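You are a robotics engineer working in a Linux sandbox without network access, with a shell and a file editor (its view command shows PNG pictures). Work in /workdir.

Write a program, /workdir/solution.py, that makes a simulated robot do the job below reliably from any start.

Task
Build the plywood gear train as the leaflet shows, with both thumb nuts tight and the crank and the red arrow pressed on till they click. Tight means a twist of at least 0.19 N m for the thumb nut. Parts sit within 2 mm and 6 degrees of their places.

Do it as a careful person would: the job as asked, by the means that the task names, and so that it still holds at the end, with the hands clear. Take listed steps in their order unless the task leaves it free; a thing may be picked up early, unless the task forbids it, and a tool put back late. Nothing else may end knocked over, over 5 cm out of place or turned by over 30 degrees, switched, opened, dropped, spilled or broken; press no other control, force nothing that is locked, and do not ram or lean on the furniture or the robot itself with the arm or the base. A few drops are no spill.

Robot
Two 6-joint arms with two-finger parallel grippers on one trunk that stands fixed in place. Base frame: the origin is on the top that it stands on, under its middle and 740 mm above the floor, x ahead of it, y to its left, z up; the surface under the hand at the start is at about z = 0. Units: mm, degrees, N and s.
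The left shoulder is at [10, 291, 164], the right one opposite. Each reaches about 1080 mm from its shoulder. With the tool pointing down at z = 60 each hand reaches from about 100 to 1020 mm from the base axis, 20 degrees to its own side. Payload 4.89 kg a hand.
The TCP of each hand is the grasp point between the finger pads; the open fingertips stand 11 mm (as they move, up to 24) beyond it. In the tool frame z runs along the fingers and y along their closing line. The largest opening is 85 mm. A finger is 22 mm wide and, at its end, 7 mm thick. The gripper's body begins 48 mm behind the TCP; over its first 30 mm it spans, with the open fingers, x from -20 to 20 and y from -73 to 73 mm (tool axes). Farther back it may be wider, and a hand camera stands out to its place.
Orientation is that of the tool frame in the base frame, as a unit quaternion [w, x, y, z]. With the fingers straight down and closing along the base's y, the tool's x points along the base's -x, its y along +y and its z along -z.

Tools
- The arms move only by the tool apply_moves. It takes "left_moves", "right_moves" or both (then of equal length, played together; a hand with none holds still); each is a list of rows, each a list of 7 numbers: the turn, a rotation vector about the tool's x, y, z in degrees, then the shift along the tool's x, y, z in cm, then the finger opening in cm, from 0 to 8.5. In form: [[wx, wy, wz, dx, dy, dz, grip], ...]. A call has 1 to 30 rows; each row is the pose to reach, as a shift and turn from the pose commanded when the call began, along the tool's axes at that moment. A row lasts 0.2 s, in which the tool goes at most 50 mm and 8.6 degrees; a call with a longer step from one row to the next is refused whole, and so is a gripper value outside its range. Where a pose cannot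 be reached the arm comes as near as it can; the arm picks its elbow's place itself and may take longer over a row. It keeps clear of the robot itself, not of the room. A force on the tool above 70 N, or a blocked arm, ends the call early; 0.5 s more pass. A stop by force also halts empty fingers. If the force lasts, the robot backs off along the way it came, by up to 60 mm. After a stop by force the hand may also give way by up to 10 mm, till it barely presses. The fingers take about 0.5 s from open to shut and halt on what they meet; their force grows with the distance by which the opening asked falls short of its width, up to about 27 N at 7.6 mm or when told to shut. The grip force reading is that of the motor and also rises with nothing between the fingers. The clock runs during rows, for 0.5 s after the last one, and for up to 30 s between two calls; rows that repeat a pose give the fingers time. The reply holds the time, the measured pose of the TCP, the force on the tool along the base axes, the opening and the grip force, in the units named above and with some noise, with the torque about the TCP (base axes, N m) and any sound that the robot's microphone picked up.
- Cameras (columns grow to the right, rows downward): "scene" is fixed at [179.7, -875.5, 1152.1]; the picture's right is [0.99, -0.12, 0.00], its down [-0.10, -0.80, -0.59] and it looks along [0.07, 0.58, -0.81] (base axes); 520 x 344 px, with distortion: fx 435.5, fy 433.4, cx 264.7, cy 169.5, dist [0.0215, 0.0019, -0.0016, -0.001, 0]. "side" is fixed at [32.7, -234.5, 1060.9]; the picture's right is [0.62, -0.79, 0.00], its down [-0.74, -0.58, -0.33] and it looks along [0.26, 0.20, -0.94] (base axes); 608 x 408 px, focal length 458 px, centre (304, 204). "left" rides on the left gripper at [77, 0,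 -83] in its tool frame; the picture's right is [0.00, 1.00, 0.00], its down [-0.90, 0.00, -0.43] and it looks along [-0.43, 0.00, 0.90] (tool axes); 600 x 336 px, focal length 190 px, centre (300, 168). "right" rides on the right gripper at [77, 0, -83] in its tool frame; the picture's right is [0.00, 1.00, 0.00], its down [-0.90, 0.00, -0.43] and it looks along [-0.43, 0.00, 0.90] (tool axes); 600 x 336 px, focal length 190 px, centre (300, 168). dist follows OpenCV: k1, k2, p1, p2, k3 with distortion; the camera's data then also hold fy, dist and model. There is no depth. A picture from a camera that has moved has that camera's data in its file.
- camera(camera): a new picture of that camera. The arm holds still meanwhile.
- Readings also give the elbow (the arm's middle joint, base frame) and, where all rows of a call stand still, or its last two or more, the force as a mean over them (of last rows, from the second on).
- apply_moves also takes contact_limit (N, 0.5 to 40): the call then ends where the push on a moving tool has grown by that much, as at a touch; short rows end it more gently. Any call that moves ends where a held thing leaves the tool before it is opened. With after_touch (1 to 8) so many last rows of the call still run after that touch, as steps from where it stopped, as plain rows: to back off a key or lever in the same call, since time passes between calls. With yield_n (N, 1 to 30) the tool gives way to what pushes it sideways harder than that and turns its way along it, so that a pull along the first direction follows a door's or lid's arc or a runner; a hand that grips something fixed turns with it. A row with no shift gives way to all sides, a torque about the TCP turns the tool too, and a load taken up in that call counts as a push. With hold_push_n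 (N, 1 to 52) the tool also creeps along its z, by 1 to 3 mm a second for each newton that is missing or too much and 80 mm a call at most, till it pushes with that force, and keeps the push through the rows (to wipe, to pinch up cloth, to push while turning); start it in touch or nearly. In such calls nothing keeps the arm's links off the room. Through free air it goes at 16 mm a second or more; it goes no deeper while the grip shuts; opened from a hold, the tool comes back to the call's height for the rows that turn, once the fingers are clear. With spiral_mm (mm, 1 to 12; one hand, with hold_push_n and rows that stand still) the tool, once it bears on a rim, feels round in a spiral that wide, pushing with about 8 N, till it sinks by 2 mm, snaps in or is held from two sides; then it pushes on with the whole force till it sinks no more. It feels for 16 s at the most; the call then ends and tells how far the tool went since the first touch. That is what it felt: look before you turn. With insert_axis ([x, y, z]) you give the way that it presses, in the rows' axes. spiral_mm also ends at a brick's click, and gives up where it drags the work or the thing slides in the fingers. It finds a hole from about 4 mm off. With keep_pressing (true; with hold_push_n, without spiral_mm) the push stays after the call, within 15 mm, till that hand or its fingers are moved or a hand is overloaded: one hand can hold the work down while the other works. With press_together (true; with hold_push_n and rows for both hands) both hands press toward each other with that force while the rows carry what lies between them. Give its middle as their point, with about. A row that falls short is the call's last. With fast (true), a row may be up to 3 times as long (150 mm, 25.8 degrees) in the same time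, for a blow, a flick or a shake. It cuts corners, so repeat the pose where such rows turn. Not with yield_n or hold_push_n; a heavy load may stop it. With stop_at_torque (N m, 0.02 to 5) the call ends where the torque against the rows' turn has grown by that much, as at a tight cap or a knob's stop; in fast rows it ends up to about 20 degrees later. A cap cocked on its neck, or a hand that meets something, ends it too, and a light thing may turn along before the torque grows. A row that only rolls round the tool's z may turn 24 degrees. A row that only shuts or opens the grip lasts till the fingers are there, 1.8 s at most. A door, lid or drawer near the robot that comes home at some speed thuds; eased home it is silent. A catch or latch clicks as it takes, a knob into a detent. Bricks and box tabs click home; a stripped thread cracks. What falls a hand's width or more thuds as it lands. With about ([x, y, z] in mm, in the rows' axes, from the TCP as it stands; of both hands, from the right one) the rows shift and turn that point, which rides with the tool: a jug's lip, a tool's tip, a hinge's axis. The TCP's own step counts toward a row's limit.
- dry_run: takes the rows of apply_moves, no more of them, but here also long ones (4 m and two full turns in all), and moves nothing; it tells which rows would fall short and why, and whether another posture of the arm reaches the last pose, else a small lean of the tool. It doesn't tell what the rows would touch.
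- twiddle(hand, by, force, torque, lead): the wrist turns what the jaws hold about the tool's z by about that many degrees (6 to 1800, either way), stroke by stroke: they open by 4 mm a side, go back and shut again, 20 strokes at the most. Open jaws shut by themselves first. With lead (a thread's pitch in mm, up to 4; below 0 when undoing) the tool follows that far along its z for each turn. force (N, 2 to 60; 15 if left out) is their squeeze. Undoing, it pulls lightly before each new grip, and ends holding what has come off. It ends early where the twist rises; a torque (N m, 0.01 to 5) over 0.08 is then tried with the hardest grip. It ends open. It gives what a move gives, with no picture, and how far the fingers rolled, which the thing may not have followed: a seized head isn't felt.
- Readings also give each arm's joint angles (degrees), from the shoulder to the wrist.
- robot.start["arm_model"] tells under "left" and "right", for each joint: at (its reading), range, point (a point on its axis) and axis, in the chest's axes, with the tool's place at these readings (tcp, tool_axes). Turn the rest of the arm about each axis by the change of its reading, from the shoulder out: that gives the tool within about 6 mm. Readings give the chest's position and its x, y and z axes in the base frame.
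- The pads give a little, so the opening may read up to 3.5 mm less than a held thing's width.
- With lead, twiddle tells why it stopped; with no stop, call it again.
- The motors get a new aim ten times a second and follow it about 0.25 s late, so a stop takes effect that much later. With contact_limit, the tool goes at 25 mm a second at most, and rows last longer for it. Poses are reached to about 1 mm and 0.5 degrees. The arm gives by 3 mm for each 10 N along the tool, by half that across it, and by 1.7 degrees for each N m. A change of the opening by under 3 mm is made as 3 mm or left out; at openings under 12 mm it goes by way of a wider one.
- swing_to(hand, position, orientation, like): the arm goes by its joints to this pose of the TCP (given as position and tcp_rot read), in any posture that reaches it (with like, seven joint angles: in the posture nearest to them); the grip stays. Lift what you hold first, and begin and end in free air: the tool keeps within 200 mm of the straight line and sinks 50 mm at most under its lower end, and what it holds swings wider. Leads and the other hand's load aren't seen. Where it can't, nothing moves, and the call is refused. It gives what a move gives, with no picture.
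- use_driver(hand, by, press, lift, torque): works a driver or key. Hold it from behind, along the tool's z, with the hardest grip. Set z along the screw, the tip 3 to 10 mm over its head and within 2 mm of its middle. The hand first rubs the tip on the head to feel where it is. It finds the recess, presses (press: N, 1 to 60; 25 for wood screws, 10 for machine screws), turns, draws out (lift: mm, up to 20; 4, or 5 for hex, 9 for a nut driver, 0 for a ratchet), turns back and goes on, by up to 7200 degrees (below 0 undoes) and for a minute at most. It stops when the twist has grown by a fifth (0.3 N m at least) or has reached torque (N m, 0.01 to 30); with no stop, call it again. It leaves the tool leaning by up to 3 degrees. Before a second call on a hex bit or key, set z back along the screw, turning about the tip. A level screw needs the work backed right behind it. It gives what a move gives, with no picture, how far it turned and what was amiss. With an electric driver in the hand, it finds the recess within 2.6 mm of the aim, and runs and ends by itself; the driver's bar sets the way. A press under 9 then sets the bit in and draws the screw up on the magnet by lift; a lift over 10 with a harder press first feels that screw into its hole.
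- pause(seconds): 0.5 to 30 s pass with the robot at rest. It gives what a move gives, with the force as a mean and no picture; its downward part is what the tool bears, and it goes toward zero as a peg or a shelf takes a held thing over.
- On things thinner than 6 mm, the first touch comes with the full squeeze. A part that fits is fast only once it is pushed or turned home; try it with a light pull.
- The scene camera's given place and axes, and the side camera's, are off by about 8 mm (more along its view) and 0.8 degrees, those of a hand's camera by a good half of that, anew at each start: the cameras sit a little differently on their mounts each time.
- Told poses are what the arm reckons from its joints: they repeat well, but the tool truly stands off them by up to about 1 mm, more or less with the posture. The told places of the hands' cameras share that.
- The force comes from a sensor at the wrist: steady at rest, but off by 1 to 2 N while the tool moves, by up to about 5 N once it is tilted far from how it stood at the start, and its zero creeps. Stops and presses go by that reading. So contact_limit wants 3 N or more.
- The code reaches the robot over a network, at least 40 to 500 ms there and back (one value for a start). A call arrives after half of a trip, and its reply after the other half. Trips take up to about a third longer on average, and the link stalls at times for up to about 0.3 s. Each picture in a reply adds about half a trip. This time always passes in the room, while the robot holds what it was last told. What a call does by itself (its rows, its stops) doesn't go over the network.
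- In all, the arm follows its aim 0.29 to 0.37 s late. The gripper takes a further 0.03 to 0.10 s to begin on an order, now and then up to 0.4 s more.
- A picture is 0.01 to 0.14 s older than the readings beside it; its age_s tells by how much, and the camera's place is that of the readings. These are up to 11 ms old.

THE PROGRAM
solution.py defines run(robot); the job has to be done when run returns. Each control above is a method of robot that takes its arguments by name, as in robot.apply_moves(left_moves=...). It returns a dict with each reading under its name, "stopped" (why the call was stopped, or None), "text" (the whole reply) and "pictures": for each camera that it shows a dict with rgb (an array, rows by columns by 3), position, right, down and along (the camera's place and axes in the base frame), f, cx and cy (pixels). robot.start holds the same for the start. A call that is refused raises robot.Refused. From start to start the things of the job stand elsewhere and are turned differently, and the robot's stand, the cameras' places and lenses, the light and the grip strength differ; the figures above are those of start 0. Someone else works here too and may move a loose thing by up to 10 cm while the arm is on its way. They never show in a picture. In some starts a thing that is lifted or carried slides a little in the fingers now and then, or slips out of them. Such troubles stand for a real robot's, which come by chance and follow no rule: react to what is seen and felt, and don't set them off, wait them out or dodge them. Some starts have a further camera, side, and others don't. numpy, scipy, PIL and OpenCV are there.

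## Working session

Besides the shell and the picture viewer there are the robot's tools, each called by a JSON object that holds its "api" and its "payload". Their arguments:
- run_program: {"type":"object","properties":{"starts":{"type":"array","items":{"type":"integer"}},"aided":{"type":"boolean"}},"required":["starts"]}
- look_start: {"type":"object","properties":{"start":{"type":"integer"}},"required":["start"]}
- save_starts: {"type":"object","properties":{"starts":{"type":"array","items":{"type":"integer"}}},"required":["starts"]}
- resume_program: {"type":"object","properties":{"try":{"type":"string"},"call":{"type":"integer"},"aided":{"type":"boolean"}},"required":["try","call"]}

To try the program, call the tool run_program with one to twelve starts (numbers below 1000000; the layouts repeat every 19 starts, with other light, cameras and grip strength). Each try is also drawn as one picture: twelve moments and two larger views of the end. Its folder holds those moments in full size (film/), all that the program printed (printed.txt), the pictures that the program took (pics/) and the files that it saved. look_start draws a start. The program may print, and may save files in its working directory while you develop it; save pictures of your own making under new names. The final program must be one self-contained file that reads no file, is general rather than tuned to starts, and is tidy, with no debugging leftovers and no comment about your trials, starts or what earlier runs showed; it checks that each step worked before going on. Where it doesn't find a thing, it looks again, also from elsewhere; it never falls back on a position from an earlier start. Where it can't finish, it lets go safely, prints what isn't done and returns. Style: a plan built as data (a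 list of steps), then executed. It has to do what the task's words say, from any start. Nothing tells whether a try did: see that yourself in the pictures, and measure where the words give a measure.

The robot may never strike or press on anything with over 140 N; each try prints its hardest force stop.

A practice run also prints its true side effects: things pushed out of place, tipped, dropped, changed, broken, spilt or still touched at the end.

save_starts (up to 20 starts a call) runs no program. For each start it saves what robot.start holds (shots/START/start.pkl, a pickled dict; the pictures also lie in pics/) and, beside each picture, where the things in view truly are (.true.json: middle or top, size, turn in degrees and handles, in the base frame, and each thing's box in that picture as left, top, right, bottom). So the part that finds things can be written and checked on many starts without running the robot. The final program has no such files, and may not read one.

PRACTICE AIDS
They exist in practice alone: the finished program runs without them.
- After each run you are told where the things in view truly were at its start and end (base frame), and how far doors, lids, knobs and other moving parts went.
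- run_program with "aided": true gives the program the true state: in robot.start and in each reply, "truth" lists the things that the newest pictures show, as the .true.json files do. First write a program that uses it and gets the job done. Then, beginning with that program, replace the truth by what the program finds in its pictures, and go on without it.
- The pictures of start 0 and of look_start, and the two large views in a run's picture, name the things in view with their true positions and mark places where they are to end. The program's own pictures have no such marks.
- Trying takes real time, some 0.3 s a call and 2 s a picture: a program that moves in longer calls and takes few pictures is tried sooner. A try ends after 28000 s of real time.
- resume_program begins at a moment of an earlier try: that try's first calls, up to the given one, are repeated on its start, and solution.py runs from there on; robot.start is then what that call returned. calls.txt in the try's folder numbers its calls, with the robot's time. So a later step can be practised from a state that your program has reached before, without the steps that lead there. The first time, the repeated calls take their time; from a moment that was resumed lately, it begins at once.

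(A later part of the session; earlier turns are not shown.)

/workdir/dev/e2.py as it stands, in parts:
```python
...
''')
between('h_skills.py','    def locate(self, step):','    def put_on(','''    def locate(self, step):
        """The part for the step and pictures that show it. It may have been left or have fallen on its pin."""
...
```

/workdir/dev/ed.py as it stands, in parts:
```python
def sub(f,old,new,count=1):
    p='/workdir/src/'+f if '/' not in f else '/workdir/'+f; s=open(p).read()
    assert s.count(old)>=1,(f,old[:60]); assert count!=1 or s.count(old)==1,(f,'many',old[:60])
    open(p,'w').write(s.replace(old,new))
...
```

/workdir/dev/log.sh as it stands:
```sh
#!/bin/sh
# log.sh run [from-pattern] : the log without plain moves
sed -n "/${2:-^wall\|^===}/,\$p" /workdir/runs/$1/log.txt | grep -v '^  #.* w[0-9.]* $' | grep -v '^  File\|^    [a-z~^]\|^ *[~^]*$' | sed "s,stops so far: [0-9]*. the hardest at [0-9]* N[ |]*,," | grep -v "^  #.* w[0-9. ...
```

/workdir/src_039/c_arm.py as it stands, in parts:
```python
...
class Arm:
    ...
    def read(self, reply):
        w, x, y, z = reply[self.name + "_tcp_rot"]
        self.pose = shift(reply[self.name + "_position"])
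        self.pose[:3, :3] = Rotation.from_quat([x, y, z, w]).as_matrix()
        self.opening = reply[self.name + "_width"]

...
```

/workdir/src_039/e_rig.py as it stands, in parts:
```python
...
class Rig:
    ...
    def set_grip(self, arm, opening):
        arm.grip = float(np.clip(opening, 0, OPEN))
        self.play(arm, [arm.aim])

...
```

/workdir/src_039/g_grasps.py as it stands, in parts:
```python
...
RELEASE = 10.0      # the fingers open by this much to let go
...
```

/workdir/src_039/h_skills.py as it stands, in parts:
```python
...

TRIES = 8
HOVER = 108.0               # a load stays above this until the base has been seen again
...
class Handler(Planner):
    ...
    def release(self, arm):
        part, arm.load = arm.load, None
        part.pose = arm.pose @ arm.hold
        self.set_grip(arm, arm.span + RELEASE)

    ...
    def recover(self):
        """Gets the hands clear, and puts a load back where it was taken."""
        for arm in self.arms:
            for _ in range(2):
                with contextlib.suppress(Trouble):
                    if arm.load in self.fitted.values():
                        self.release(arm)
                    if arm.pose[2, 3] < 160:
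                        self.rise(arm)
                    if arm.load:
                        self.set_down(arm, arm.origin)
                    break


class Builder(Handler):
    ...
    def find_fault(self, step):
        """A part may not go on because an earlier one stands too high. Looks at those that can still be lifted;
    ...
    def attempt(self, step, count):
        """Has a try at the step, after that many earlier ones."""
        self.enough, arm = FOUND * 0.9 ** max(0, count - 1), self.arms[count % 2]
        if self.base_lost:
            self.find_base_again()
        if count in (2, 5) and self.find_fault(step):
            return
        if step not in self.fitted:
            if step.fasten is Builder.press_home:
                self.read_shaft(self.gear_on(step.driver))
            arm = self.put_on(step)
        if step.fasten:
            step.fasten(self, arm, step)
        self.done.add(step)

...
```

View /workdir/v/a.png

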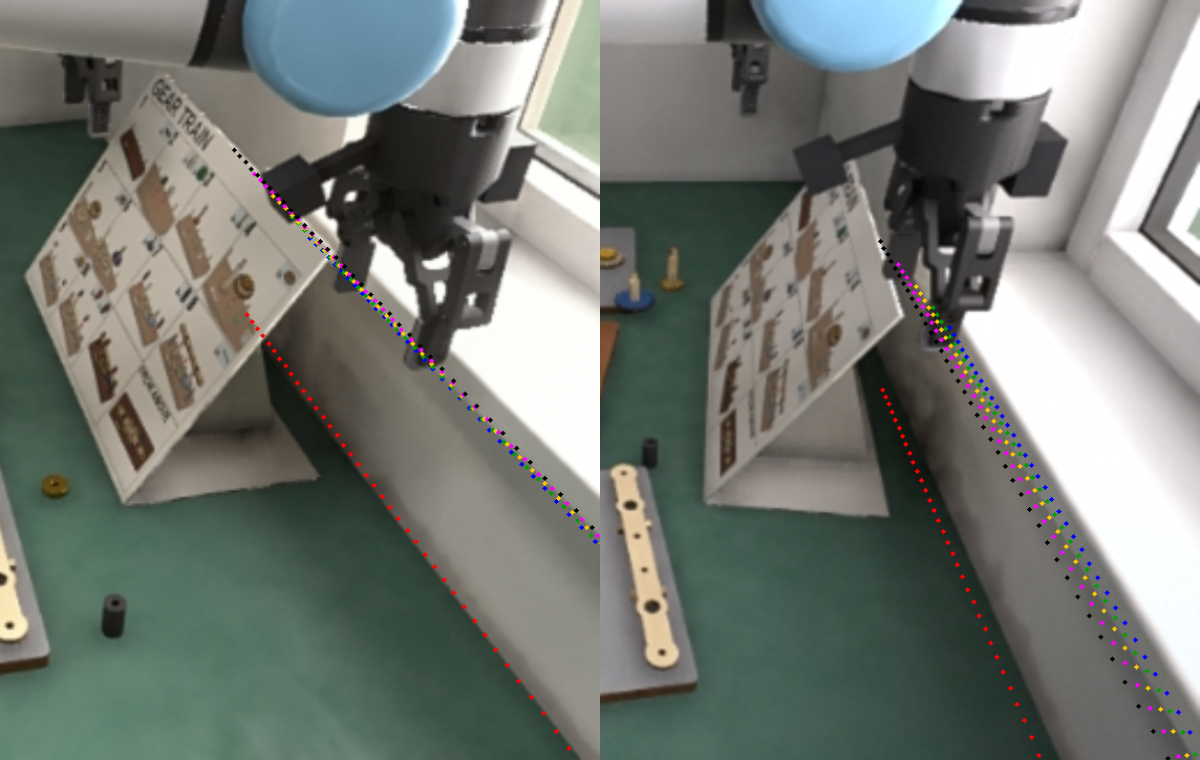

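```bash
cd /workdir; sh dev/log.sh 039_start240 2>/dev/null | grep -n -E "TROUBLE|round|spot|drag|move|stock" | tail -62 | cut -c1-190
```

```text
220: round 0 thumb nut c[ 396.44 -403.71   29.32] yaw 86.7 tilt 92.2 ~err[185.4  22.3  17.3] yaw 62 tilt 62
221:TROUBLE #447 the thumb nut is no longer where it was
225: stock [('base', [320.0, -30.0, 37.0]), ('leaflet', [601.0, -35.0, 131.0]), ('gear board', [301.0, 247.0, 8.0]), ('bridge board', [312.0, -377.0, 15.0]), ('arrow', [440.0, -203.0, 6.0]),
226: spot 510 0.05 thumb nut c[320.33 -29.81   6.  ] yaw -154.3 tilt 0.0 ~err[-100.7  -47.8  -62. ] yaw -31 tilt 0
227: stock [('base', [320.0, -30.0, 37.0]), ('leaflet', [601.0, -35.0, 131.0]), ('gear board', [301.0, 247.0, 8.0]), ('bridge board', [312.0, -377.0, 15.0]), ('arrow', [440.0, -203.0, 6.0]),
228: spot 514 0.37 thumb nut c[ 381.59 -338.63   28.98] yaw -3.5 tilt 87.4 ~err[170.6  87.4  17. ] yaw 62 tilt 62
229: spot 523 0.06 thumb nut c[ 381.59 -338.63   28.98] yaw -3.5 tilt 87.4 ~err[170.6  87.4  17. ] yaw 62 tilt 62
230: round 0 thumb nut c[ 381.59 -338.63   28.98] yaw -3.5 tilt 87.4 ~err[170.6  87.4  17. ] yaw 62 tilt 62
231:TROUBLE #523 the thumb nut is no longer where it was
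235: stock [('base', [320.0, -30.0, 37.0]), ('leaflet', [601.0, -35.0, 131.0]), ('gear board', [301.0, 247.0, 8.0]), ('bridge board', [312.0, -377.0, 15.0]), ('arrow', [440.0, -203.0, 6.0]),
236: spot 584 0.01 thumb nut c[320.44 -29.84   6.  ] yaw -154.3 tilt 0.0 ~err[-100.6  -47.8  -62. ] yaw -31 tilt 0
237: stock [('base', [320.0, -30.0, 37.0]), ('leaflet', [601.0, -35.0, 131.0]), ('gear board', [301.0, 247.0, 8.0]), ('bridge board', [312.0, -377.0, 15.0]), ('arrow', [440.0, -203.0, 6.0]),
238: spot 587 0.36 thumb nut c[ 219.2  -485.87   28.77] yaw 82.4 tilt 81.2 ~err[  8.2 -59.9  16.8] yaw 62 tilt 62
239: spot 591 0.26 thumb nut c[ 356.39 -505.19   29.76] yaw 10.2 tilt 108.6 ~err[145.4 -79.2  17.8] yaw 62 tilt 62
240: spot 594 0.37 thumb nut c[ 372.53 -424.59   27.73] yaw 14.4 tilt 50.9 ~err[161.5   1.4  15.7] yaw 62 tilt 62
241: spot 598 0.28 thumb nut c[ 373.67 -423.93   26.92] yaw 12.8 tilt 53.6 ~err[162.7   2.1  14.9] yaw 62 tilt 62
242: spot 608 0.05 thumb nut c[ 373.67 -423.93   26.92] yaw 12.8 tilt 53.6 ~err[162.7   2.1  14.9] yaw 62 tilt 62
243: round 0 thumb nut c[ 373.67 -423.93   26.92] yaw 12.8 tilt 53.6 ~err[162.7   2.1  14.9] yaw 62 tilt 62
244:TROUBLE #608 the thumb nut is no longer where it was
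248: stock [('base', [320.0, -30.0, 37.0]), ('leaflet', [601.0, -35.0, 131.0]), ('gear board', [301.0, 247.0, 8.0]), ('bridge board', [312.0, -377.0, 15.0]), ('arrow', [440.0, -203.0, 6.0]),
249: spot 673 0.40 thumb nut c[ 401.7  -372.18   28.05] yaw -94.3 tilt 75.8 ~err[190.7  53.8  16.1] yaw 62 tilt 62
250: spot 676 0.18 thumb nut c[ 401.7  -372.18   28.05] yaw -94.3 tilt 75.8 ~err[190.7  53.8  16.1] yaw 62 tilt 62
251: spot 679 0.33 thumb nut c[ 242.19 -413.61   27.48] yaw -74.3 tilt 138.4 ~err[31.2 12.4 15.5] yaw 62 tilt 62
252: spot 682 0.37 thumb nut c[ 209.64 -426.05   11.69] yaw -111.1 tilt 39.8 ~err[-1.4 -0.  -0.3] yaw 62 tilt 62
253: spot 685 0.31 thumb nut c[ 210.6  -425.84   12.34] yaw -109.8 tilt 41.4 ~err[-0.4  0.2  0.3] yaw 62 tilt 62
254: spot 695 0.32 thumb nut c[ 214.34 -428.37   12.4 ] yaw 105.7 tilt 88.1 ~err[ 3.3 -2.4  0.4] yaw 62 tilt 62
255: round 4 thumb nut c[ 214.25 -428.3    12.09] yaw 97.9 tilt 88.8 ~err[ 3.2 -2.3  0.1] yaw 62 tilt 62
256:   sups walk_round [0.26, 0.2] 
257: dragged to [ 214.25 -428.3    12.09]
258:TROUBLE #695 neither hand could take the thumb nut where it lay
260: spot 699 0.35 thumb nut c[ 214.53 -428.45   11.99] yaw 111.0 tilt 87.2 ~err[ 3.5 -2.5 -0. ] yaw 62 tilt 62
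261: spot 708 0.36 thumb nut c[ 214.52 -428.26   11.63] yaw 109.3 tilt 87.3 ~err[ 3.5 -2.3 -0.4] yaw 62 tilt 62
262: round 4 thumb nut c[ 216.37 -428.05    8.65] yaw 68.0 tilt 88.0 ~err[ 5.4 -2.1 -3.4] yaw 62 tilt 62
263:   sups walk_round [0.25, 0.28] 
264: dragged to [ 216.37 -428.05    8.65]
265:TROUBLE #708 neither hand could take the thumb nut where it lay
267: spot 712 0.35 thumb nut c[ 214.29 -428.28   12.99] yaw 88.3 tilt 89.4 ~err[ 3.3 -2.3  1. ] yaw 62 tilt 62
268: spot 721 0.33 thumb nut c[ 214.26 -428.19   12.63] yaw 89.6 tilt 88.4 ~err[ 3.3 -2.2  0.6] yaw 62 tilt 62
269: round 4 thumb nut c[ 215.53 -427.94    9.73] yaw 78.9 tilt 84.3 ~err[ 4.5 -1.9 -2.3] yaw 62 tilt 62
270:   sups walk_round [0.23, 0.25] 
271: dragged to [ 215.53 -427.94    9.73]
272:TROUBLE #721 neither hand could take the thumb nut where it lay
274: spot 725 0.31 thumb nut c[ 215.97 -428.11    9.74] yaw 82.4 tilt 86.4 ~err[ 5.  -2.1 -2.3] yaw 62 tilt 62
275: spot 734 0.30 thumb nut c[ 215.91 -427.81    9.78] yaw 82.2 tilt 86.1 ~err[ 4.9 -1.8 -2.2] yaw 62 tilt 62
276: round 4 thumb nut c[ 216.01 -426.59   -0.55] yaw 78.5 tilt 84.6 ~err[  5.   -0.6 -12.5] yaw 62 tilt 62
277:   sups walk_round [0.24, 0.21] 
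278: dragged to [ 216.01 -426.59   -0.55]
279:TROUBLE #734 neither hand could take the thumb nut where it lay
281: spot 738 0.33 thumb nut c[ 217.55 -426.58   -0.53] yaw 89.9 tilt 91.9 ~err[  6.5  -0.6 -12.5] yaw 62 tilt 62
282: spot 748 0.36 thumb nut c[ 211.06 -425.72   12.26] yaw 121.1 tilt 62.8 ~err[0.1 0.3 0.3] yaw 62 tilt 62
283: round 4 thumb nut c[ 210.94 -425.72   12.11] yaw 120.6 tilt 62.4 ~err[-0.1  0.3  0.1] yaw 62 tilt 62
284:   sups walk_round [0.29, 0.18] 
285: move right interim lean 29/60 worth 0.59 width 25 open 38 daring 0 goal [ 292.9  -270.78   20.14] tilt 30
292: spot 765 0.64 thumb nut c[ 296.28 -269.77   23.62] yaw -34.6 tilt 6.7 ~err[-0.7  0.2  1.6] yaw 23 tilt 0
293: spot 774 0.58 thumb nut c[ 297.15 -270.23   22.01] yaw -36.4 tilt 0.0 ~err[ 0.2 -0.2  0. ] yaw 23 tilt 0
294: round 4 thumb nut c[ 297.16 -270.23   22.01] yaw -36.5 tilt 0.0 ~err[ 0.2 -0.2  0. ] yaw 23 tilt 0
295:   sups walk_round [0.42, 0.21] 
296: move right direct lean 0/0 worth 1.99 width 25 open 38 daring 0 goal [219.49 -78.33  62.  ] tilt 0
328: spot 818 0.68 arrow c[ 439.89 -203.83    6.  ] yaw 118.3 tilt 0.0 ~err[-0.1  0.2  0. ] yaw 118 tilt 0
329: move right direct lean 0/0 worth 1.47 width 22 open 35 daring 0 goal [262.04 -60.12  79.8 ] tilt 0
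355: spot 867 0.60 crank c[ 276.91 -364.82   26.76] yaw 18.0 tilt 0.0 ~err[-0.1  0.2 -0.2] yaw 18 tilt 0
356: move right direct lean 10/10 worth 1.24 width 22 open 35 daring 0 goal [376.96  -3.7   79.8 ] tilt 0
```

```bash
cd /workdir; awk '/DROP/{f=1} f' runs/039_start271/log.txt | head -90 | cut -c1-210
```

```text
DROP the short spacer on the third axle at 87 [251.2 168.5 140.8]
  #88 181s  l1  p[251.5 168.7 140.8]  w32.0 
  #89 182s  l1  p[251.5 168.7 140.8]  w0.0 
TROUBLE #90 the short spacer slipped out of the fingers
the short spacer on the third axle: the short spacer slipped out of the fingers
  #91 185s  l4  p[251.5 169.2 230.9]  w0.0 
  #92 192s  l30  p[242.1 187.8 104.3]  w0.0 
  #93 194s  l7  p[242.1 192.   78.1]  w0.0 
  #96 202s  l30  p[228.8 159.1 163.3]  w0.0 
  #97 205s  l7  p[232.1 152.9  78.6]  w0.0 
  #100 210s  l14  p[260.7 142.9  78.8]  w0.0 
 base sup [0.63, 0.31, 0.29, 0.3, 0.29] d [0.53 0.04] -0.00 err[ 0.6 -0.3 -0. ] yaw 178 tilt 0
 hanging 0.63 [253.62 168.02  60.22] yaw 50 tilt 21.4
 move left interim lean 2/7 worth 1.97 width 20 open 33 daring 0 goal [365.58 271.01   5.59] tilt 15
  #103 216s  l1  p[260.5 142.9  78.7]  w32.8 
  #104 219s  l9  p[252.9 166.7 172.1]  w32.8 
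  #107 dry_run every row is in reach
  #108 227s  l29 contact=6.0 p[254.  167.6  82.1]  w32.8 
   felt False miss [-0.2  0.3 -0.3] 
  #109 228s  l1  p[254.  167.6  82.3]  w19.6 
   sups seize [0.66, 0.56] 
  #110 230s  l4  p[252.6 167.1 172.8]  w19.6 
  #111 234s  l15  p[365.5 274.6 117.5]  w18.8 
 load 113 sup 0.54 d [-0.8  0.  -0. ] [-0.   0.  -0.1] short spacer c[365.34 270.59 100.27] yaw 150.1 tilt 14.9 ~err[ 0.3  0.6 -0.7] yaw -40 tilt 13
  #114 243s  l30 contact=4 p[365.5 274.   26.2] F[1.2 0.3 1.7] T[0.05 0.16 0.01] w18.8 stopped in row 30 (left hand): the force on the tool changed by as much as was asked; the commanded pose now lies on the ro
   felt True miss [0.6 0.2 1.7] h 4.2
  #115 244s  l1  p[365.5 274.   26.2]  w30.0 
  #116 246s  l4  p[364.8 273.8 116.4]  w30.0 
  #117 247s  l1  p[373.8 295.4 111.8]  w30.0 
 spot 119 0.75 short spacer c[364.97 267.48   8.42] yaw 149.9 tilt 20.0 ~err[1.  0.5 3.4] yaw -39 tilt 0
  #120 250s  l3  p[374.7 298.4  53.3]  w30.0 
  #123 254s  l9  p[339.5 287.3  52.5]  w30.0 
  #126 263s  l30  p[334.2 262.6 170. ]  w30.0 
  #127 267s  l16  p[337.7 250.8  52.9]  w30.0 
 spot 129 0.76 short spacer c[364.79 267.26   4.5 ] yaw -80.2 tilt 180.0 ~err[ 0.8  0.3 -0.5] yaw -39 tilt 0
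 round 4 short spacer c[364.74 267.24   4.5 ] yaw -80.2 tilt 180.0 ~err[ 0.7  0.2 -0.5] yaw -39 tilt 0
   sups walk_round [0.65, 0.53] 
 move left direct lean 0/0 worth 1.71 width 20 open 33 daring 0 goal [253.27 168.36  30.8 ] tilt 180
  #130 270s  l1  p[337.5 250.3  52.5]  w32.8 
  #131 277s  l30  p[354.6 262.7  91.4]  w32.8 
  #132 281s  l15  p[364.5 266.9 115.4]  w32.8 
  #135 dry_run every row is in reach
  #136 290s  l29 contact=6.0 p[364.9 267.3  25.5]  w32.8 
   felt False miss [0.2 0.  0. ] 
  #137 291s  l1  p[364.9 267.3  25.5]  w18.8 
   sups seize [0.57, 0.54] 
  #138 292s  l4  p[364.2 267.6 115.7]  w18.8 
  #139 298s  l21  p[252.1 168.2 132.9]  w18.8 
 load 141 sup 0.52 d [ 0.3  0.1 -0. ] [0. 0. 0.] short spacer c[252.23 168.35 112.2 ] yaw 118.1 tilt 180.0 ~err[0.2 0.4 0.2] yaw 154 tilt 0
 base sup [0.58, 0.58, 0.58, 0.38, 0.35] d [-0.38 -0.05] -0.03 err[ 0.2 -0.4  0. ] yaw 178 tilt 0
  #142 303s  l13 contact=4 p[252.7 167.9  94.6]  w18.8 
   felt False miss [-0.3 -0.4  0.1] h 69.1
 load 144 sup 0.49 d [ 0. -0. -0.] [ 0.  -0.1  0. ] short spacer c[252.58 167.95  73.72] yaw 118.1 tilt 179.9 ~err[ 0.6 -0.1 -0.3] yaw 154 tilt 0
 base sup [0.62, 0.62, 0.44, 0.38, 0.34] d [ 0.28 -0.21] -0.02 err[ 0.5 -0.6  0. ] yaw 178 tilt 0
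  #145 309s  l16 contact=8.0 p[253.7 168.   47.3] F[ 0.1 -0.5  1.1] T[0.09 0.01 0.  ] w18.4 stopped in row 16 (left hand): the force on the tool changed by as much as was asked; the commanded pose now lies on t
   felt True miss [ 0.4 -0.1  1. ] h 21.8
  #146 310s  l1  p[253.7 168.   47.3]  w30.0 
 base sup [0.59, 0.59, 0.55, 0.35, 0.37] d [ 0.26 -0.06] -0.02 err[ 0.7 -0.6  0. ] yaw 178 tilt 0
 onpin 148 0.3 short spacer c[253.37 168.06  26.58] yaw 118.2 tilt 180.0 ~err[ 0.4  0.1 -0.4] yaw 155 tilt 0
   sups find_on_pin [0.46, 0.46, 0.28, 0.28, 0.27, 0.03, 0.09, 0.04, 0.03] 
  #149 314s  l4  p[253.6 167.7 137.7]  w30.0 
 done None local [0.06 0.01 0.28] spin 0.0 short spacer c[253.37 168.06  26.58] yaw 118.2 tilt 180.0 ~err[ 0.4  0.1 -0.4] yaw 155 tilt 0
=== step 1 the tall spacer on the fourth axle call 149 clock 313.6
  #150 316s  l7  p[307.2 414.3 129.1]  w30.0 
 spot 152 0.90 tall spacer c[281.64 415.69  25.01] yaw -20.7 tilt 0.0 ~err[-0.4  0.7  0. ] yaw 93 tilt 0
 move left direct lean 10/10 worth 1.78 width 20 open 33 daring 0 goal [210.86 169.47  21.8 ] tilt 0
  #153 320s  l1  p[307.2 414.2 129.5]  w32.8 
  #154 322s  l8  p[288.7 407.2 133.6]  w32.8 
  #157 dry_run every row is in reach
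  #158 330s  l29 contact=6.0 p[283.6 412.7  44.8]  w32.8 
   felt False miss [-0.1 -0.4  0.6] 
  #159 332s  l1  p[283.6 412.7  44.9]  w19.6 
   sups seize [0.74, 0.74] 
  #160 333s  l4  p[288.1 406.8 133.4]  w19.6 
  #161 338s  l19  p[207.2 169.6 137.5]  w19.6 
 load 163 sup 0.45 d [-0.1  0.  -0. ] [-0. -0. -0.] tall spacer c[210.42 169.81 116.86] yaw -151.9 tilt 0.4 ~err[ 0.4 -0.2 -0.1] yaw -37 tilt 0
 base sup [0.57, 0.57, 0.57, 0.37, 0.34] d [-0.35  0.24] 0.05 err[ 0.4 -0.4 -0. ] yaw 178 tilt 0
  #164 344s  l14 contact=4 p[207.3 170.   94.8]  w19.6 
   felt False miss [0.3 0.2 0.4] h 65.9
 load 166 sup 0.5 d [-0.   0.1 -0. ] [0.  0.  0.1] tall spacer c[210.59 169.71  74.87] yaw -152.0 tilt 0.4 ~err[ 0.6 -0.3 -0.1] yaw -37 tilt 0
 base sup [0.58, 0.58, 0.58, 0.4, 0.35] d [ 0.43 -0.16] -0.01 err[ 0.8 -0.6 -0. ] yaw 178 tilt 0
  #167 348s  l15 contact=8.0 p[207.5 169.4  67.8] F[ 1.2 -1.   1.2] T[0.1  0.11 0.04] w6.0 stopped in row 11 (left hand): the force on the tool changed by as much as was asked; the commanded pose now lies on th
TROUBLE #167 the tall spacer slipped out of the fingers
the tall spacer on the fourth axle: the tall spacer slipped out of the fingers
  #168 350s  l4  p[206.5 170.7 157.8]  w6.0 
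  #169 352s  l30  p[205.1 175.7 156.1] F[ 1.  -0.9  0.2] T[0.15 0.15 0.04] w0.0 stopped in row 8 (left hand): the held thing left the tool; the commanded pose is now the measured one
TROUBLE #169 the left hand met something on its way
the tall spacer on the fourth axle: the left hand met something on its way
  #170 354s  l4  p[205.4 175.5 246.2]  w0.0 
  #171 356s  l5  p[235.2 148.6  78.7]  w0.0 
```

```bash
cd /workdir; awk '/#171 356s/{f=1} f' runs/039_start271/log.txt | head -40 | cut -c1-190; grep -n -B12 -A6 "no clear way" runs/039_start271/log.txt | cut -c1-170 | head -70; cat dev/spy.py | head -120
```

```text
  #171 356s  l5  p[235.2 148.6  78.7]  w0.0 
  #174 361s  l14  p[266.  144.7  78.7]  w0.0 
  #177 367s  l16  p[274.6 185.1  78.3]  w0.0 
 base sup [0.09, 0.09, 0.1, 0.11, 0.09] d [0. 0.] 0.00 err[34.8 -9.6 -0. ] yaw 176 tilt 0
 onpin 179 None short spacer c[253.45 168.11  26.58] yaw 118.2 tilt 180.0 ~err[34.4 -9.9 -0.4] yaw 153 tilt 0
   sups find_on_pin [0.06, 0.07, 0.07, 0.08, 0.07, 0.07, 0.08, 0.08, 0.06] 
  #180 370s  l5  p[231.9 186.   83.1]  w0.0 
  #183 374s  l9  p[203.2 194.7  83.3]  w0.0 
  #186 377s  l2  p[198.5 193.1  82.9]  w0.0 
 base sup [0.07, 0.09, 0.1, 0.07, 0.08] d [0. 0.] 0.00 err[34.8 -9.6 -0. ] yaw 176 tilt 0
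 base sup [0.08, 0.09, 0.07, 0.07, 0.08] d [0. 0.] 0.00 err[34.8 -9.6 -0. ] yaw 176 tilt 0
 base sup [0.09, 0.1, 0.11, 0.13, 0.09] d [0. 0.] 0.00 err[34.8 -9.6 -0. ] yaw 176 tilt 0
TROUBLE #188 the base is not to be seen in its place
the tall spacer on the fourth axle: the base is not to be seen in its place
  #189 381s  l4  p[198.5 193.2 173.1]  w0.0 
  #190 387s  l27  p[275.2 169.6 233.9]  w0.0 
  #193 392s  l12  p[273.6 167.7 233.9]  w0.0 
  #196 397s  l12  p[275.  165.3 234. ]  w0.0 
  #199 405s  l30  p[277.1 167.2 234.5]  w0.0 
  #200 407s  l4  p[277.  167.2 234.3]  w0.0 
 base sup [0.66, 0.66, 0.66, 0.44, 0.37] d [ 0.1  -0.05] -0.02 err[-0.7  0.   0. ] yaw 176 tilt 0
  #203 412s  l5  p[184.4 169.7 132.6]  w0.0 
 spot 205 0.75 tall spacer c[203.79 197.4   29.96] yaw 18.8 tilt 90.2 ~err[ 0.8 -0.6  1. ] yaw -161 tilt 90
  #206 421s  l30  p[187.7 209.7  88.6]  w0.0 
  #207 424s  l13  p[188.8 225.7  74. ]  w0.0 
  #210 427s  l2  p[184.  222.5  73.7]  w0.0 
  #213 430s  l2  p[179.8 218.5  73.6]  w0.0 
 spot 215 0.72 tall spacer c[203.69 197.34  29.55] yaw 18.9 tilt 90.1 ~err[ 0.7 -0.7  0.5] yaw -161 tilt 90
 round 4 tall spacer c[203.63 197.41  29.43] yaw 18.9 tilt 89.9 ~err[ 0.6 -0.6  0.4] yaw -161 tilt 90
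   sups walk_round [0.72, 0.67] 
 move left interim lean 10/66 worth 0.58 width 20 open 28 daring 0 goal [273.84 362.02  38.98] tilt 165
  #216 434s  l1  p[179.8 218.6  73.6]  w28.0 
  #217 436s  l7  p[204.6 186.  139.5]  w28.0 
  #220 dry_run every row is in reach
  #221 444s  l29 contact=6.0 p[204.6 193.5  51.6]  w27.6 
   felt False miss [ 0.6 -0.1  1.7] 
  #222 446s  l1  p[204.1 193.7  51.1]  w18.4 
   sups seize [0.62, 0.64] 
  #223 447s  l4  p[204.8 185.6 138.8]  w18.4 
  #224 453s  l26  p[289.7 346.1 128.4]  w18.4 
480-  #487 966s  l4  p[330.5 499.5 260. ]  w28.0 
481-  #488 969s  r8  p[ 400.4 -186.6  199. ]  w28.0 
482- spot 490 0.90 bridge plate c[ 389.31 -181.14   28.  ] yaw -91.9 tilt 0.0 ~err[-0.7 -0.1  0. ] yaw -92 tilt 0
483- move right direct lean 30/30 worth 1.27 width 22 open 35 daring 0 goal [240.21 176.31  56.  ] tilt 0
484-  #491 972s  r1  p[ 400.6 -187.   199.1]  w34.8 
485-  #492 976s  r15  p[ 389.9 -145.2  131.9]  w34.8 
486-  #495 dry_run every row is in reach
487-  #496 984s  r29 contact=6.0 p[ 389.4 -168.2   44.6]  w34.8 
488-   felt False miss [-0.4  0.1  0. ] 
489-  #497 985s  r1  p[ 389.4 -168.2   44.5]  w22.0 
490-   sups seize [0.7, 0.67] 
491-  #498 987s  r4  p[ 390.9 -145.1  131.7]  w22.0 
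492:TROUBLE #498 there is no clear way for the bridge plate
493:the bridge plate on the sleeves: there is no clear way for the bridge plate
494-  #499 989s  r4  p[ 390.8 -145.4  221.6]  w22.0 
495-  #500 990s  r3  p[ 389.7 -168.1  134.2]  w22.0 
496- load 502 sup 0.42 d [ 0.6 -0.1  0. ] [-0.  -0.2  0.2] bridge plate c[ 389.28 -181.64  117.98] yaw -92.0 tilt 0.2 ~err[ 0.3 -0.6 -0. ] yaw -92 tilt 1
497-  #503 999s  r30 contact=4 p[ 390.3 -167.7   44.5] F[2.3 0.5 0.2] T[-0.07  0.24 -0.18] w22.0 stopped in row 30 (right hand): the force on the tool changed by as much 
498-   felt True miss [ 0.5 -0.1  3.3] h 25.3
499-  #504 1001s  r1  p[ 390.2 -167.7   44.5]  w32.0 
--
504- spot 511 0.86 bridge plate c[ 389.   -180.56   28.  ] yaw -92.0 tilt 0.0 ~err[-1.   0.4  0. ] yaw -92 tilt 0
505-  #512 1014s  r3  p[ 389.3 -226.2  193.7]  w32.0 
506- spot 514 0.85 bridge plate c[ 389.13 -180.61   28.  ] yaw -92.0 tilt 0.0 ~err[-0.9  0.4  0. ] yaw -92 tilt 0
507- move right direct lean 40/40 worth 0.96 width 22 open 35 daring 0 goal [240.21 176.31  56.  ] tilt 0
508-  #515 1018s  r1  p[ 389.3 -226.4  193.8]  w35.2 
509-  #516 1024s  r27  p[ 391.  -137.5  127.6]  w34.8 
510-  #519 dry_run every row is in reach
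511-  #520 1033s  r29 contact=6.0 p[ 390.3 -168.6   42.8]  w34.8 
512-   felt False miss [ 0.6 -0.1 -0.1] 
513-  #521 1034s  r1  p[ 390.3 -168.5   42.9]  w22.0 
514-   sups seize [0.6, 0.61] 
515-  #522 1036s  r4  p[ 390.5 -138.2  127.6]  w22.0 
516:TROUBLE #522 there is no clear way for the bridge plate
517:the bridge plate on the sleeves: there is no clear way for the bridge plate
518-  #523 1038s  r4  p[ 390.3 -138.2  217.7]  w22.0 
519-  #524 1040s  r3  p[ 389.9 -169.   132.4]  w22.0 
520- load 526 sup 0.57 d [-0.3 -0.   0.2] [-0.  -0.1 -0.2] bridge plate c[ 389.3  -181.59  117.73] yaw -92.0 tilt 0.3 ~err[ 0.3 -0.6 -0.3] yaw -92 tilt 0
521-  #527 1048s  r30 contact=4 p[ 389.5 -168.    42.8] F[2.5 1.1 1.1] T[-0.2   0.29 -0.29] w22.0 stopped in row 30 (right hand): the force on the tool changed by as much
522-   felt True miss [-0.2  0.2  2.9] h 25.0
523-  #528 1050s  r1  p[ 389.5 -168.    42.8]  w32.0 
# ---- development harness: logs calls, views and beliefs; can resume at a step
import sys,pickle,time,traceback,base64,zlib
np.set_printoptions(precision=2,suppress=True,linewidth=200)
RESUME=None; LIMIT=3200; AFTER=None
#RESUME#
class Spy:
    def __init__(s,robot):
        s.robot=robot; s.start=robot.start; s.Refused=robot.Refused; s.n=0; s.truth=[]; s.views=[]; s.states={}; s.clock=0; s.last=robot.start
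    def __getattr__(s,name):
        def f(**k):
            s.n+=1
            if s.clock>LIMIT: raise RuntimeError('too long')
            try: r=getattr(s.robot,name)(**k)
            except s.Refused as e: print('  #%d %s REFUSED %s'%(s.n,name,e)); raise
            if r.get('truth') is not None and name=='camera': s.truth=r['truth']
            if 'clock' in r and name!='camera': s.clock=r['clock']
            h='left' if 'left_moves' in k or k.get('hand')=='left' else 'right'
            o={a:b for a,b in k.items() if not a.endswith('_moves')}
            extra=' | '.join(l for l in r.get('text','').split('\n') if l and not l.split(':')[0].replace('left_','').replace('right_','') in('clock','position','tcp_rot','force','wrist_torque','width','finger_force','joint angles','elbow','chest position','chest axes','truth','mean force','head pan, tilt') and 'joints allow' not in l)
            if name not in('camera','pause'):
                if h+'_position' in r: print('  #%d %.0fs %s %s%s %s p%s %s w%.1f %s'%(s.n,s.clock,name.replace('apply_moves',''),h[0],len(k.get(h+'_moves',[])),' '.join('%s=%s'%(a[:7],np.round(b,2) if not isinstance(b,str) else b) for a,b in o.items()),np.array(r[h+'_position']),'F%s T%s'%(np.array(r[h+'_force']),np.array(r[h+'_wrist_torque'])) if extra else '',r[h+'_width'],extra[:520]))
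                else: print('  #%d %s %s'%(s.n,name,extra[:200]))
            elif 'sound' in extra: print('  #%d %s'%(s.n,extra[:200]))
            return r
        return f
ALLKINDS={k.name:k for k in(BASE,LEAFLET,GEAR_BOARD,BRIDGE_BOARD,*KIT)}
NAMES={'base':'gear train base','gear board':'gear parts board','bridge board':'bridge parts board','leaflet':'gear train leaflet'}
def vs_truth(spy,kind,pose):
    T=[t for t in spy.truth if t['name']==NAMES.get(kind.name,kind.name)]
    c=apply(pose,kind.middle); txt='%s c%s yaw %.1f tilt %.1f'%(kind.name,c,yaw_of(pose),tilt_of(pose))
    if T:
        t=min(T,key=lambda t:norm(c-t['centre'])); txt+=' ~err%s yaw %.0f tilt %.0f'%(np.round(c-t['centre'],1),t['yaw'],t['tilt'])
    return txt
def state_of(b):
    return dict(things=[(t.kind.name,t.pose.copy()) for t in b.things],fitted={PLAN.index(s):b.things.index(t) for s,t in b.fitted.items() if t in b.things},left=b.left,
        arms=[dict(mount=a.mount.copy(),cast=a.cast,home=a.home.copy(),pose=a.pose.copy(),opening=a.opening,grip=a.grip,hold=a.hold.copy(),origin=a.origin,span=a.span,load=b.things.index(a.load) if a.load in b.things else None) for a in b.arms])
def restore(b,st):
    b.things=[Thing(ALLKINDS[n],np.array(p)) for n,p in st['things']]; b.base=b.things[0] if b.things else None; b.left=st['left']; b.walls=room_walls(b.left,b.things[1])
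    b.fitted={PLAN[i]:b.things[j] for i,j in st['fitted'].items()}
    for a,d in zip(b.arms,st['arms']):
        a.mount,a.cast,a.home,a.grip,a.hold=d['mount'],d['cast'],d['home'],d['grip'],d['hold']; a.origin=d.get('origin'); a.span=d.get('span',0); a.load=None if d['load'] is None else b.things[d['load']]
def wrap_method(cls,name,before=None,after=None):
    old=getattr(cls,name)
    def new(self,*a,**k):
        ctx=before(self,*a,**k) if before else None
        if ctx=='skip': return
        try: r=old(self,*a,**k)
        except Trouble as e:
            if name in('attempt','survey'): print('TROUBLE #%d %s'%(self.robot.n,e))
            raise
        if after: after(self,r,ctx,*a,**k)
        return r
    setattr(cls,name,new)
def hook():
    def pic(b,v,_,arm):
        v.n=b.robot.n; b.robot.views.append(dict(n=v.n,cam=arm.name,tool=v.tool,state=state_of(b),truth=b.robot.truth,tag=[f.name for f in traceback.extract_stack() if f.name not in('new','pic','picture','<module>','run')][-4:],f=v.f,centre=v.centre))
    wrap_method(Bench,'picture',after=pic)
    def pre_survey(b):
        if RESUME: restore(b,RESUME['state']); return 'skip'
    def surveyed(b,r,_):
        print('wall',b.left,[(a.name,(inverse(CAMERA_MOUNT)@a.mount)[:3,3],turn_of(inverse(CAMERA_MOUNT)@a.mount)) for a in b.arms])
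        b.robot.truth=[t for v in b.robot.views for t in v['truth']]
        for t in b.things: print(' found',vs_truth(b.robot,t.kind,t.pose))
    wrap_method(Bench,'survey',pre_survey,surveyed)
    def pre_step(b,step):
        i=PLAN.index(step)
        if (RESUME and i<RESUME['step'] and not b.tries) or (STOP is not None and i>=STOP): b.done.add(step); return 'skip'
        print('=== step',i,step,'call',b.robot.n,'clock',b.robot.clock); b.robot.states.setdefault(i,dict(step=i,call=b.robot.n,state=state_of(b))); sys.stdout.flush()
    def post_step(b,r,_,step):
        if step not in b.done: return
        t=b.fitted[step]; l=inverse(b.base.pose)@t.pose
        print(' done',r,'local',apply(l,t.kind.middle)-t.kind.middle-(step.x,0,step.z),'spin %.1f'%wrap(yaw_of(l),t.kind.period or 1),vs_truth(b.robot,t.kind,t.pose))
    wrap_method(Builder,'carry_out',pre_step,lambda b,r,c,step:(post_step(b,r,c,step),globals().get('after_step',lambda *a:0)(b,step))); wrap_method(Builder,'attempt')
    wrap_method(Bench,'walk_round',after=lambda b,r,_,arm,t,*a:len(r)!=1 and print(' round',len(r),vs_truth(b.robot,t.kind,t.pose)))
    wrap_method(Bench,'spot',after=lambda b,r,_,t,*a:print(' spot',b.robot.n,'%.2f'%r,vs_truth(b.robot,t.kind,t.pose)))
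    wrap_method(Planner,'choose_move',after=lambda b,r,_,t,*a:r and print(' move',r.arm.name,'direct' if r.direct else 'interim','lean %.0f/%.0f worth %.2f width %.0f open %.0f daring %d'%(lean_of(t.pose@r.grasp),lean_of(r.goal@r.grasp),r.worth,r.width,r.opening,b.daring),'goal',r.goal[:3,3],'tilt %.0f'%tilt_of(r.goal)))
    def seen(b,r,old,view):
        arm=view.arm; c=arm.load.kind.middle; print(' load',b.robot.n,'sup',np.round(r,2),'d',np.round(apply(arm.hold,c)-apply(old,c),1),np.round(turn_of(arm.hold@inverse(old)),1),vs_truth(b.robot,arm.load.kind,arm.load.pose))
    wrap_method(Handler,'see_load',lambda b,v:[v.arm.hold.copy()],lambda b,r,o,v:seen(b,r,o[0],v))
    wrap_method(Bench,'refit_base',lambda b,*a:[b.base.pose.copy()],lambda b,r,o,*a:print(' base sup',SUP.pop('refit_base',''),'d',(b.base.pose-o[0])[:2,3],'%.2f'%wrap(yaw_of(b.base.pose)-yaw_of(o[0])),vs_truth(b.robot,BASE,b.base.pose).split('~')[-1]))
    wrap_method(Rig,'feel',after=lambda b,r,_,arm,goal,*a,**k:print('   felt',r,'miss',np.round((arm.pose-goal)[:3,3],1),'h %.1f'%b.height(arm.load.kind,arm.pose@arm.hold) if arm.load else ''))
    wrap_method(Builder,'find_on_pin',after=lambda b,r,_,step,t,*a:print(' onpin',b.robot.n,r if r is None else '%.1f'%r,vs_truth(b.robot,t.kind,t.pose)))
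    wrap_method(Builder,'read_shaft',after=lambda b,r,_,t:print(' shaft',b.robot.n,vs_truth(b.robot,t.kind,t.pose)))
    wrap_method(Bench,'take_stock',after=lambda b,r,_,*a:b.fitted and print(' stock',[(t.kind.name,t.middle.round().tolist()) for t in b.things if t not in b.fitted.values()]))
    global fit
    old_fit=fit
    def fit(*a,**k):
        r=old_fit(*a,**k); who=sys._getframe(1); name=who.f_code.co_name
        while name in('<genexpr>','best','best_fit'): who=who.f_back; name=who.f_code.co_name
        if name in('<listcomp>',): name=who.f_back.f_code.co_name
        if name=='refit_spin' and who.f_back.f_code.co_name=='point': SUP['point']=max(SUP.get('point',0),round(r[1],2))
        if name in('refit_base','seize','walk_round','find_on_pin','read_square'): SUP.setdefault(name,[]).append(round(r[1],2))
        return r
    def sups(name): return lambda *a:print('   sups',name,(lambda l:l if len(l)<12 else l[:6]+['max',max(l)])(SUP.pop(name,'')),SUP.pop('read_square',''))
    wrap_method(Bench,'walk_round',after=lambda b,r,*a:len(r)>1 and sups('walk_round')()); wrap_method(Builder,'find_on_pin',after=sups('find_on_pin')); wrap_method(Handler,'seize',after=sups('seize')); wrap_method(Builder,'point',after=lambda b,r,_,step:print(' point',b.robot.n,r,SUP.pop('point',''),vs_truth(b.robot,step.kind,b.fitted[step].pose),'base yaw %.1f'%yaw_of(b.base.pose)))
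    wrap_method(Builder,'read_shaft',after=sups(''))
    wrap_method(Search,'hanging',after=lambda s,r,*a:print(' hanging %.2f'%r[1],r[0][:3,3],'yaw %.0f tilt %.1f'%(yaw_of(r[0]),tilt_of(r[0]))))
SUP={}
STOP=None
#STOP#
_run=run
def run(robot):
    out=sys.stdout; sys.stdout=open('log.txt','w'); spy=Spy(robot); hook(); t0=time.process_time()
    if RESUME: spy.n=RESUME['call']
    import signal
    def late(*a): raise RuntimeError('too much processor time')
    try: signal.signal(signal.SIGVTALRM,late); signal.setitimer(signal.ITIMER_VIRTUAL,1200)
    except Exception as e: print('no timer',e)
    try: _run(spy)
    except Exception as e: traceback.print_exc(file=sys.stdout); print('EXC',repr(e),file=out)
    finally:
        print('END clock',spy.clock,'cpu %.0f'%(time.process_time()-t0),'MB',__import__('resource').getrusage(0).ru_maxrss//1000); sys.stdout.flush()
        pickle.dump(dict(views=spy.views,states=spy.states),open('spy.pkl','wb'))
        lines=[l.strip() for l in open('log.txt')]
        print([l[4:12] for l in lines if l.startswith('=== step')][-1:],[l[8:70] for l in lines if l.startswith('TROUBLE')][:9],[l[:60] for l in lines if l.startswith(('END','Stopped','The gear'))],file=out)
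```

```bash
cd /workdir; export OMP_NUM_THREADS=1 OPENBLAS_NUM_THREADS=1; grep -n "def solid_gaps" -A22 src/a_geometry.py; grep -n "room_walls\|left_edge\|\.left\b" -r src dev/*.py | cut -c1-150; python - <<'E'
exec(open('/workdir/dev/ed.py').read())
sub('h_skills.py','''                    if arm.load in self.fitted.values():
                        self.release(arm)
''','''                    if arm.load in self.fitted.values():
                        self.release(arm)
                    elif not arm.load and arm.opening > arm.grip + 2:   # the fingers may have shut on a pin
                        self.set_grip(arm, arm.opening + RELEASE)
''')
sub('h_skills.py','TRIES = 8','TRIES = 12')
sub('h_skills.py','FOUND * 0.9 ** max(0, count - 1), self.arms','FOUND * 0.9 ** np.clip(count - 1, 0, 5), self.arms')
sub('h_skills.py','if count in (2, 5) and self.find_fault(step):','if count % 3 == 2 and self.find_fault(step):')
E
```

```text
src/d_vision.py:220:def left_edge(views):
src/f_bench.py:25:def room_walls(left, leaflet):
src/f_bench.py:60:        self.left = self.arms[0].root[1] + 170
src/f_bench.py:112:                    self.left = left_edge(views) or self.left
src/f_bench.py:113:                    self.walls = room_walls(self.left, leaflet)
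src/f_bench.py:114:                    self.arms[0].home[1, 3] = min(self.arms[0].home[1, 3], self.left - 210)
src/f_bench.py:122:        views = [self.look_at(arm, (x, self.left - 690 + y * arm.side, 10), distance,
dev/bw.py:23:    print(n,name,'leaflet',leaf.pose[:2,3].round(),round(yaw_of(leaf.pose)),'edge',len(e),np.percentile(e[:,1],[10,50,90]) if len(e) else
dev/f1.py:5:    left_edge=lambda V:[t for t in truth(n) if 'leaflet' in t['name']][0]['centre'][1]+680
dev/p1.py:17:    J.left=[t for t in T if 'leaflet' in t['name']][0]['centre'][1]+690
dev/p1.py:18:    J.walls=room_walls(J.left,J.loose(LEAFLET)[0]); J.arms[0].home[1,3]=min(J.arms[0].home[1,3],J.left-210)
dev/q10.py:10:    print(name,L[:2,3],yaw_of(L),b.left)
dev/rv.py:14:        b.things=[Thing(ALLKINDS[k],np.array(p)) for k,p in st['things']]; b.base=b.things[0] if b.things else None; b.left=st['left']; b
dev/spy.py:35:    return dict(things=[(t.kind.name,t.pose.copy()) for t in b.things],fitted={PLAN.index(s):b.things.index(t) for s,t in b.fitted.items
dev/spy.py:38:    b.things=[Thing(ALLKINDS[n],np.array(p)) for n,p in st['things']]; b.base=b.things[0] if b.things else None; b.left=st['left']; b.wa
dev/spy.py:61:        print('wall',b.left,[(a.name,(inverse(CAMERA_MOUNT)@a.mount)[:3,3],turn_of(inverse(CAMERA_MOUNT)@a.mount)) for a in b.arms])
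dev/t2.py:44:      wall=left_edge(V); print('wall',wall)
```

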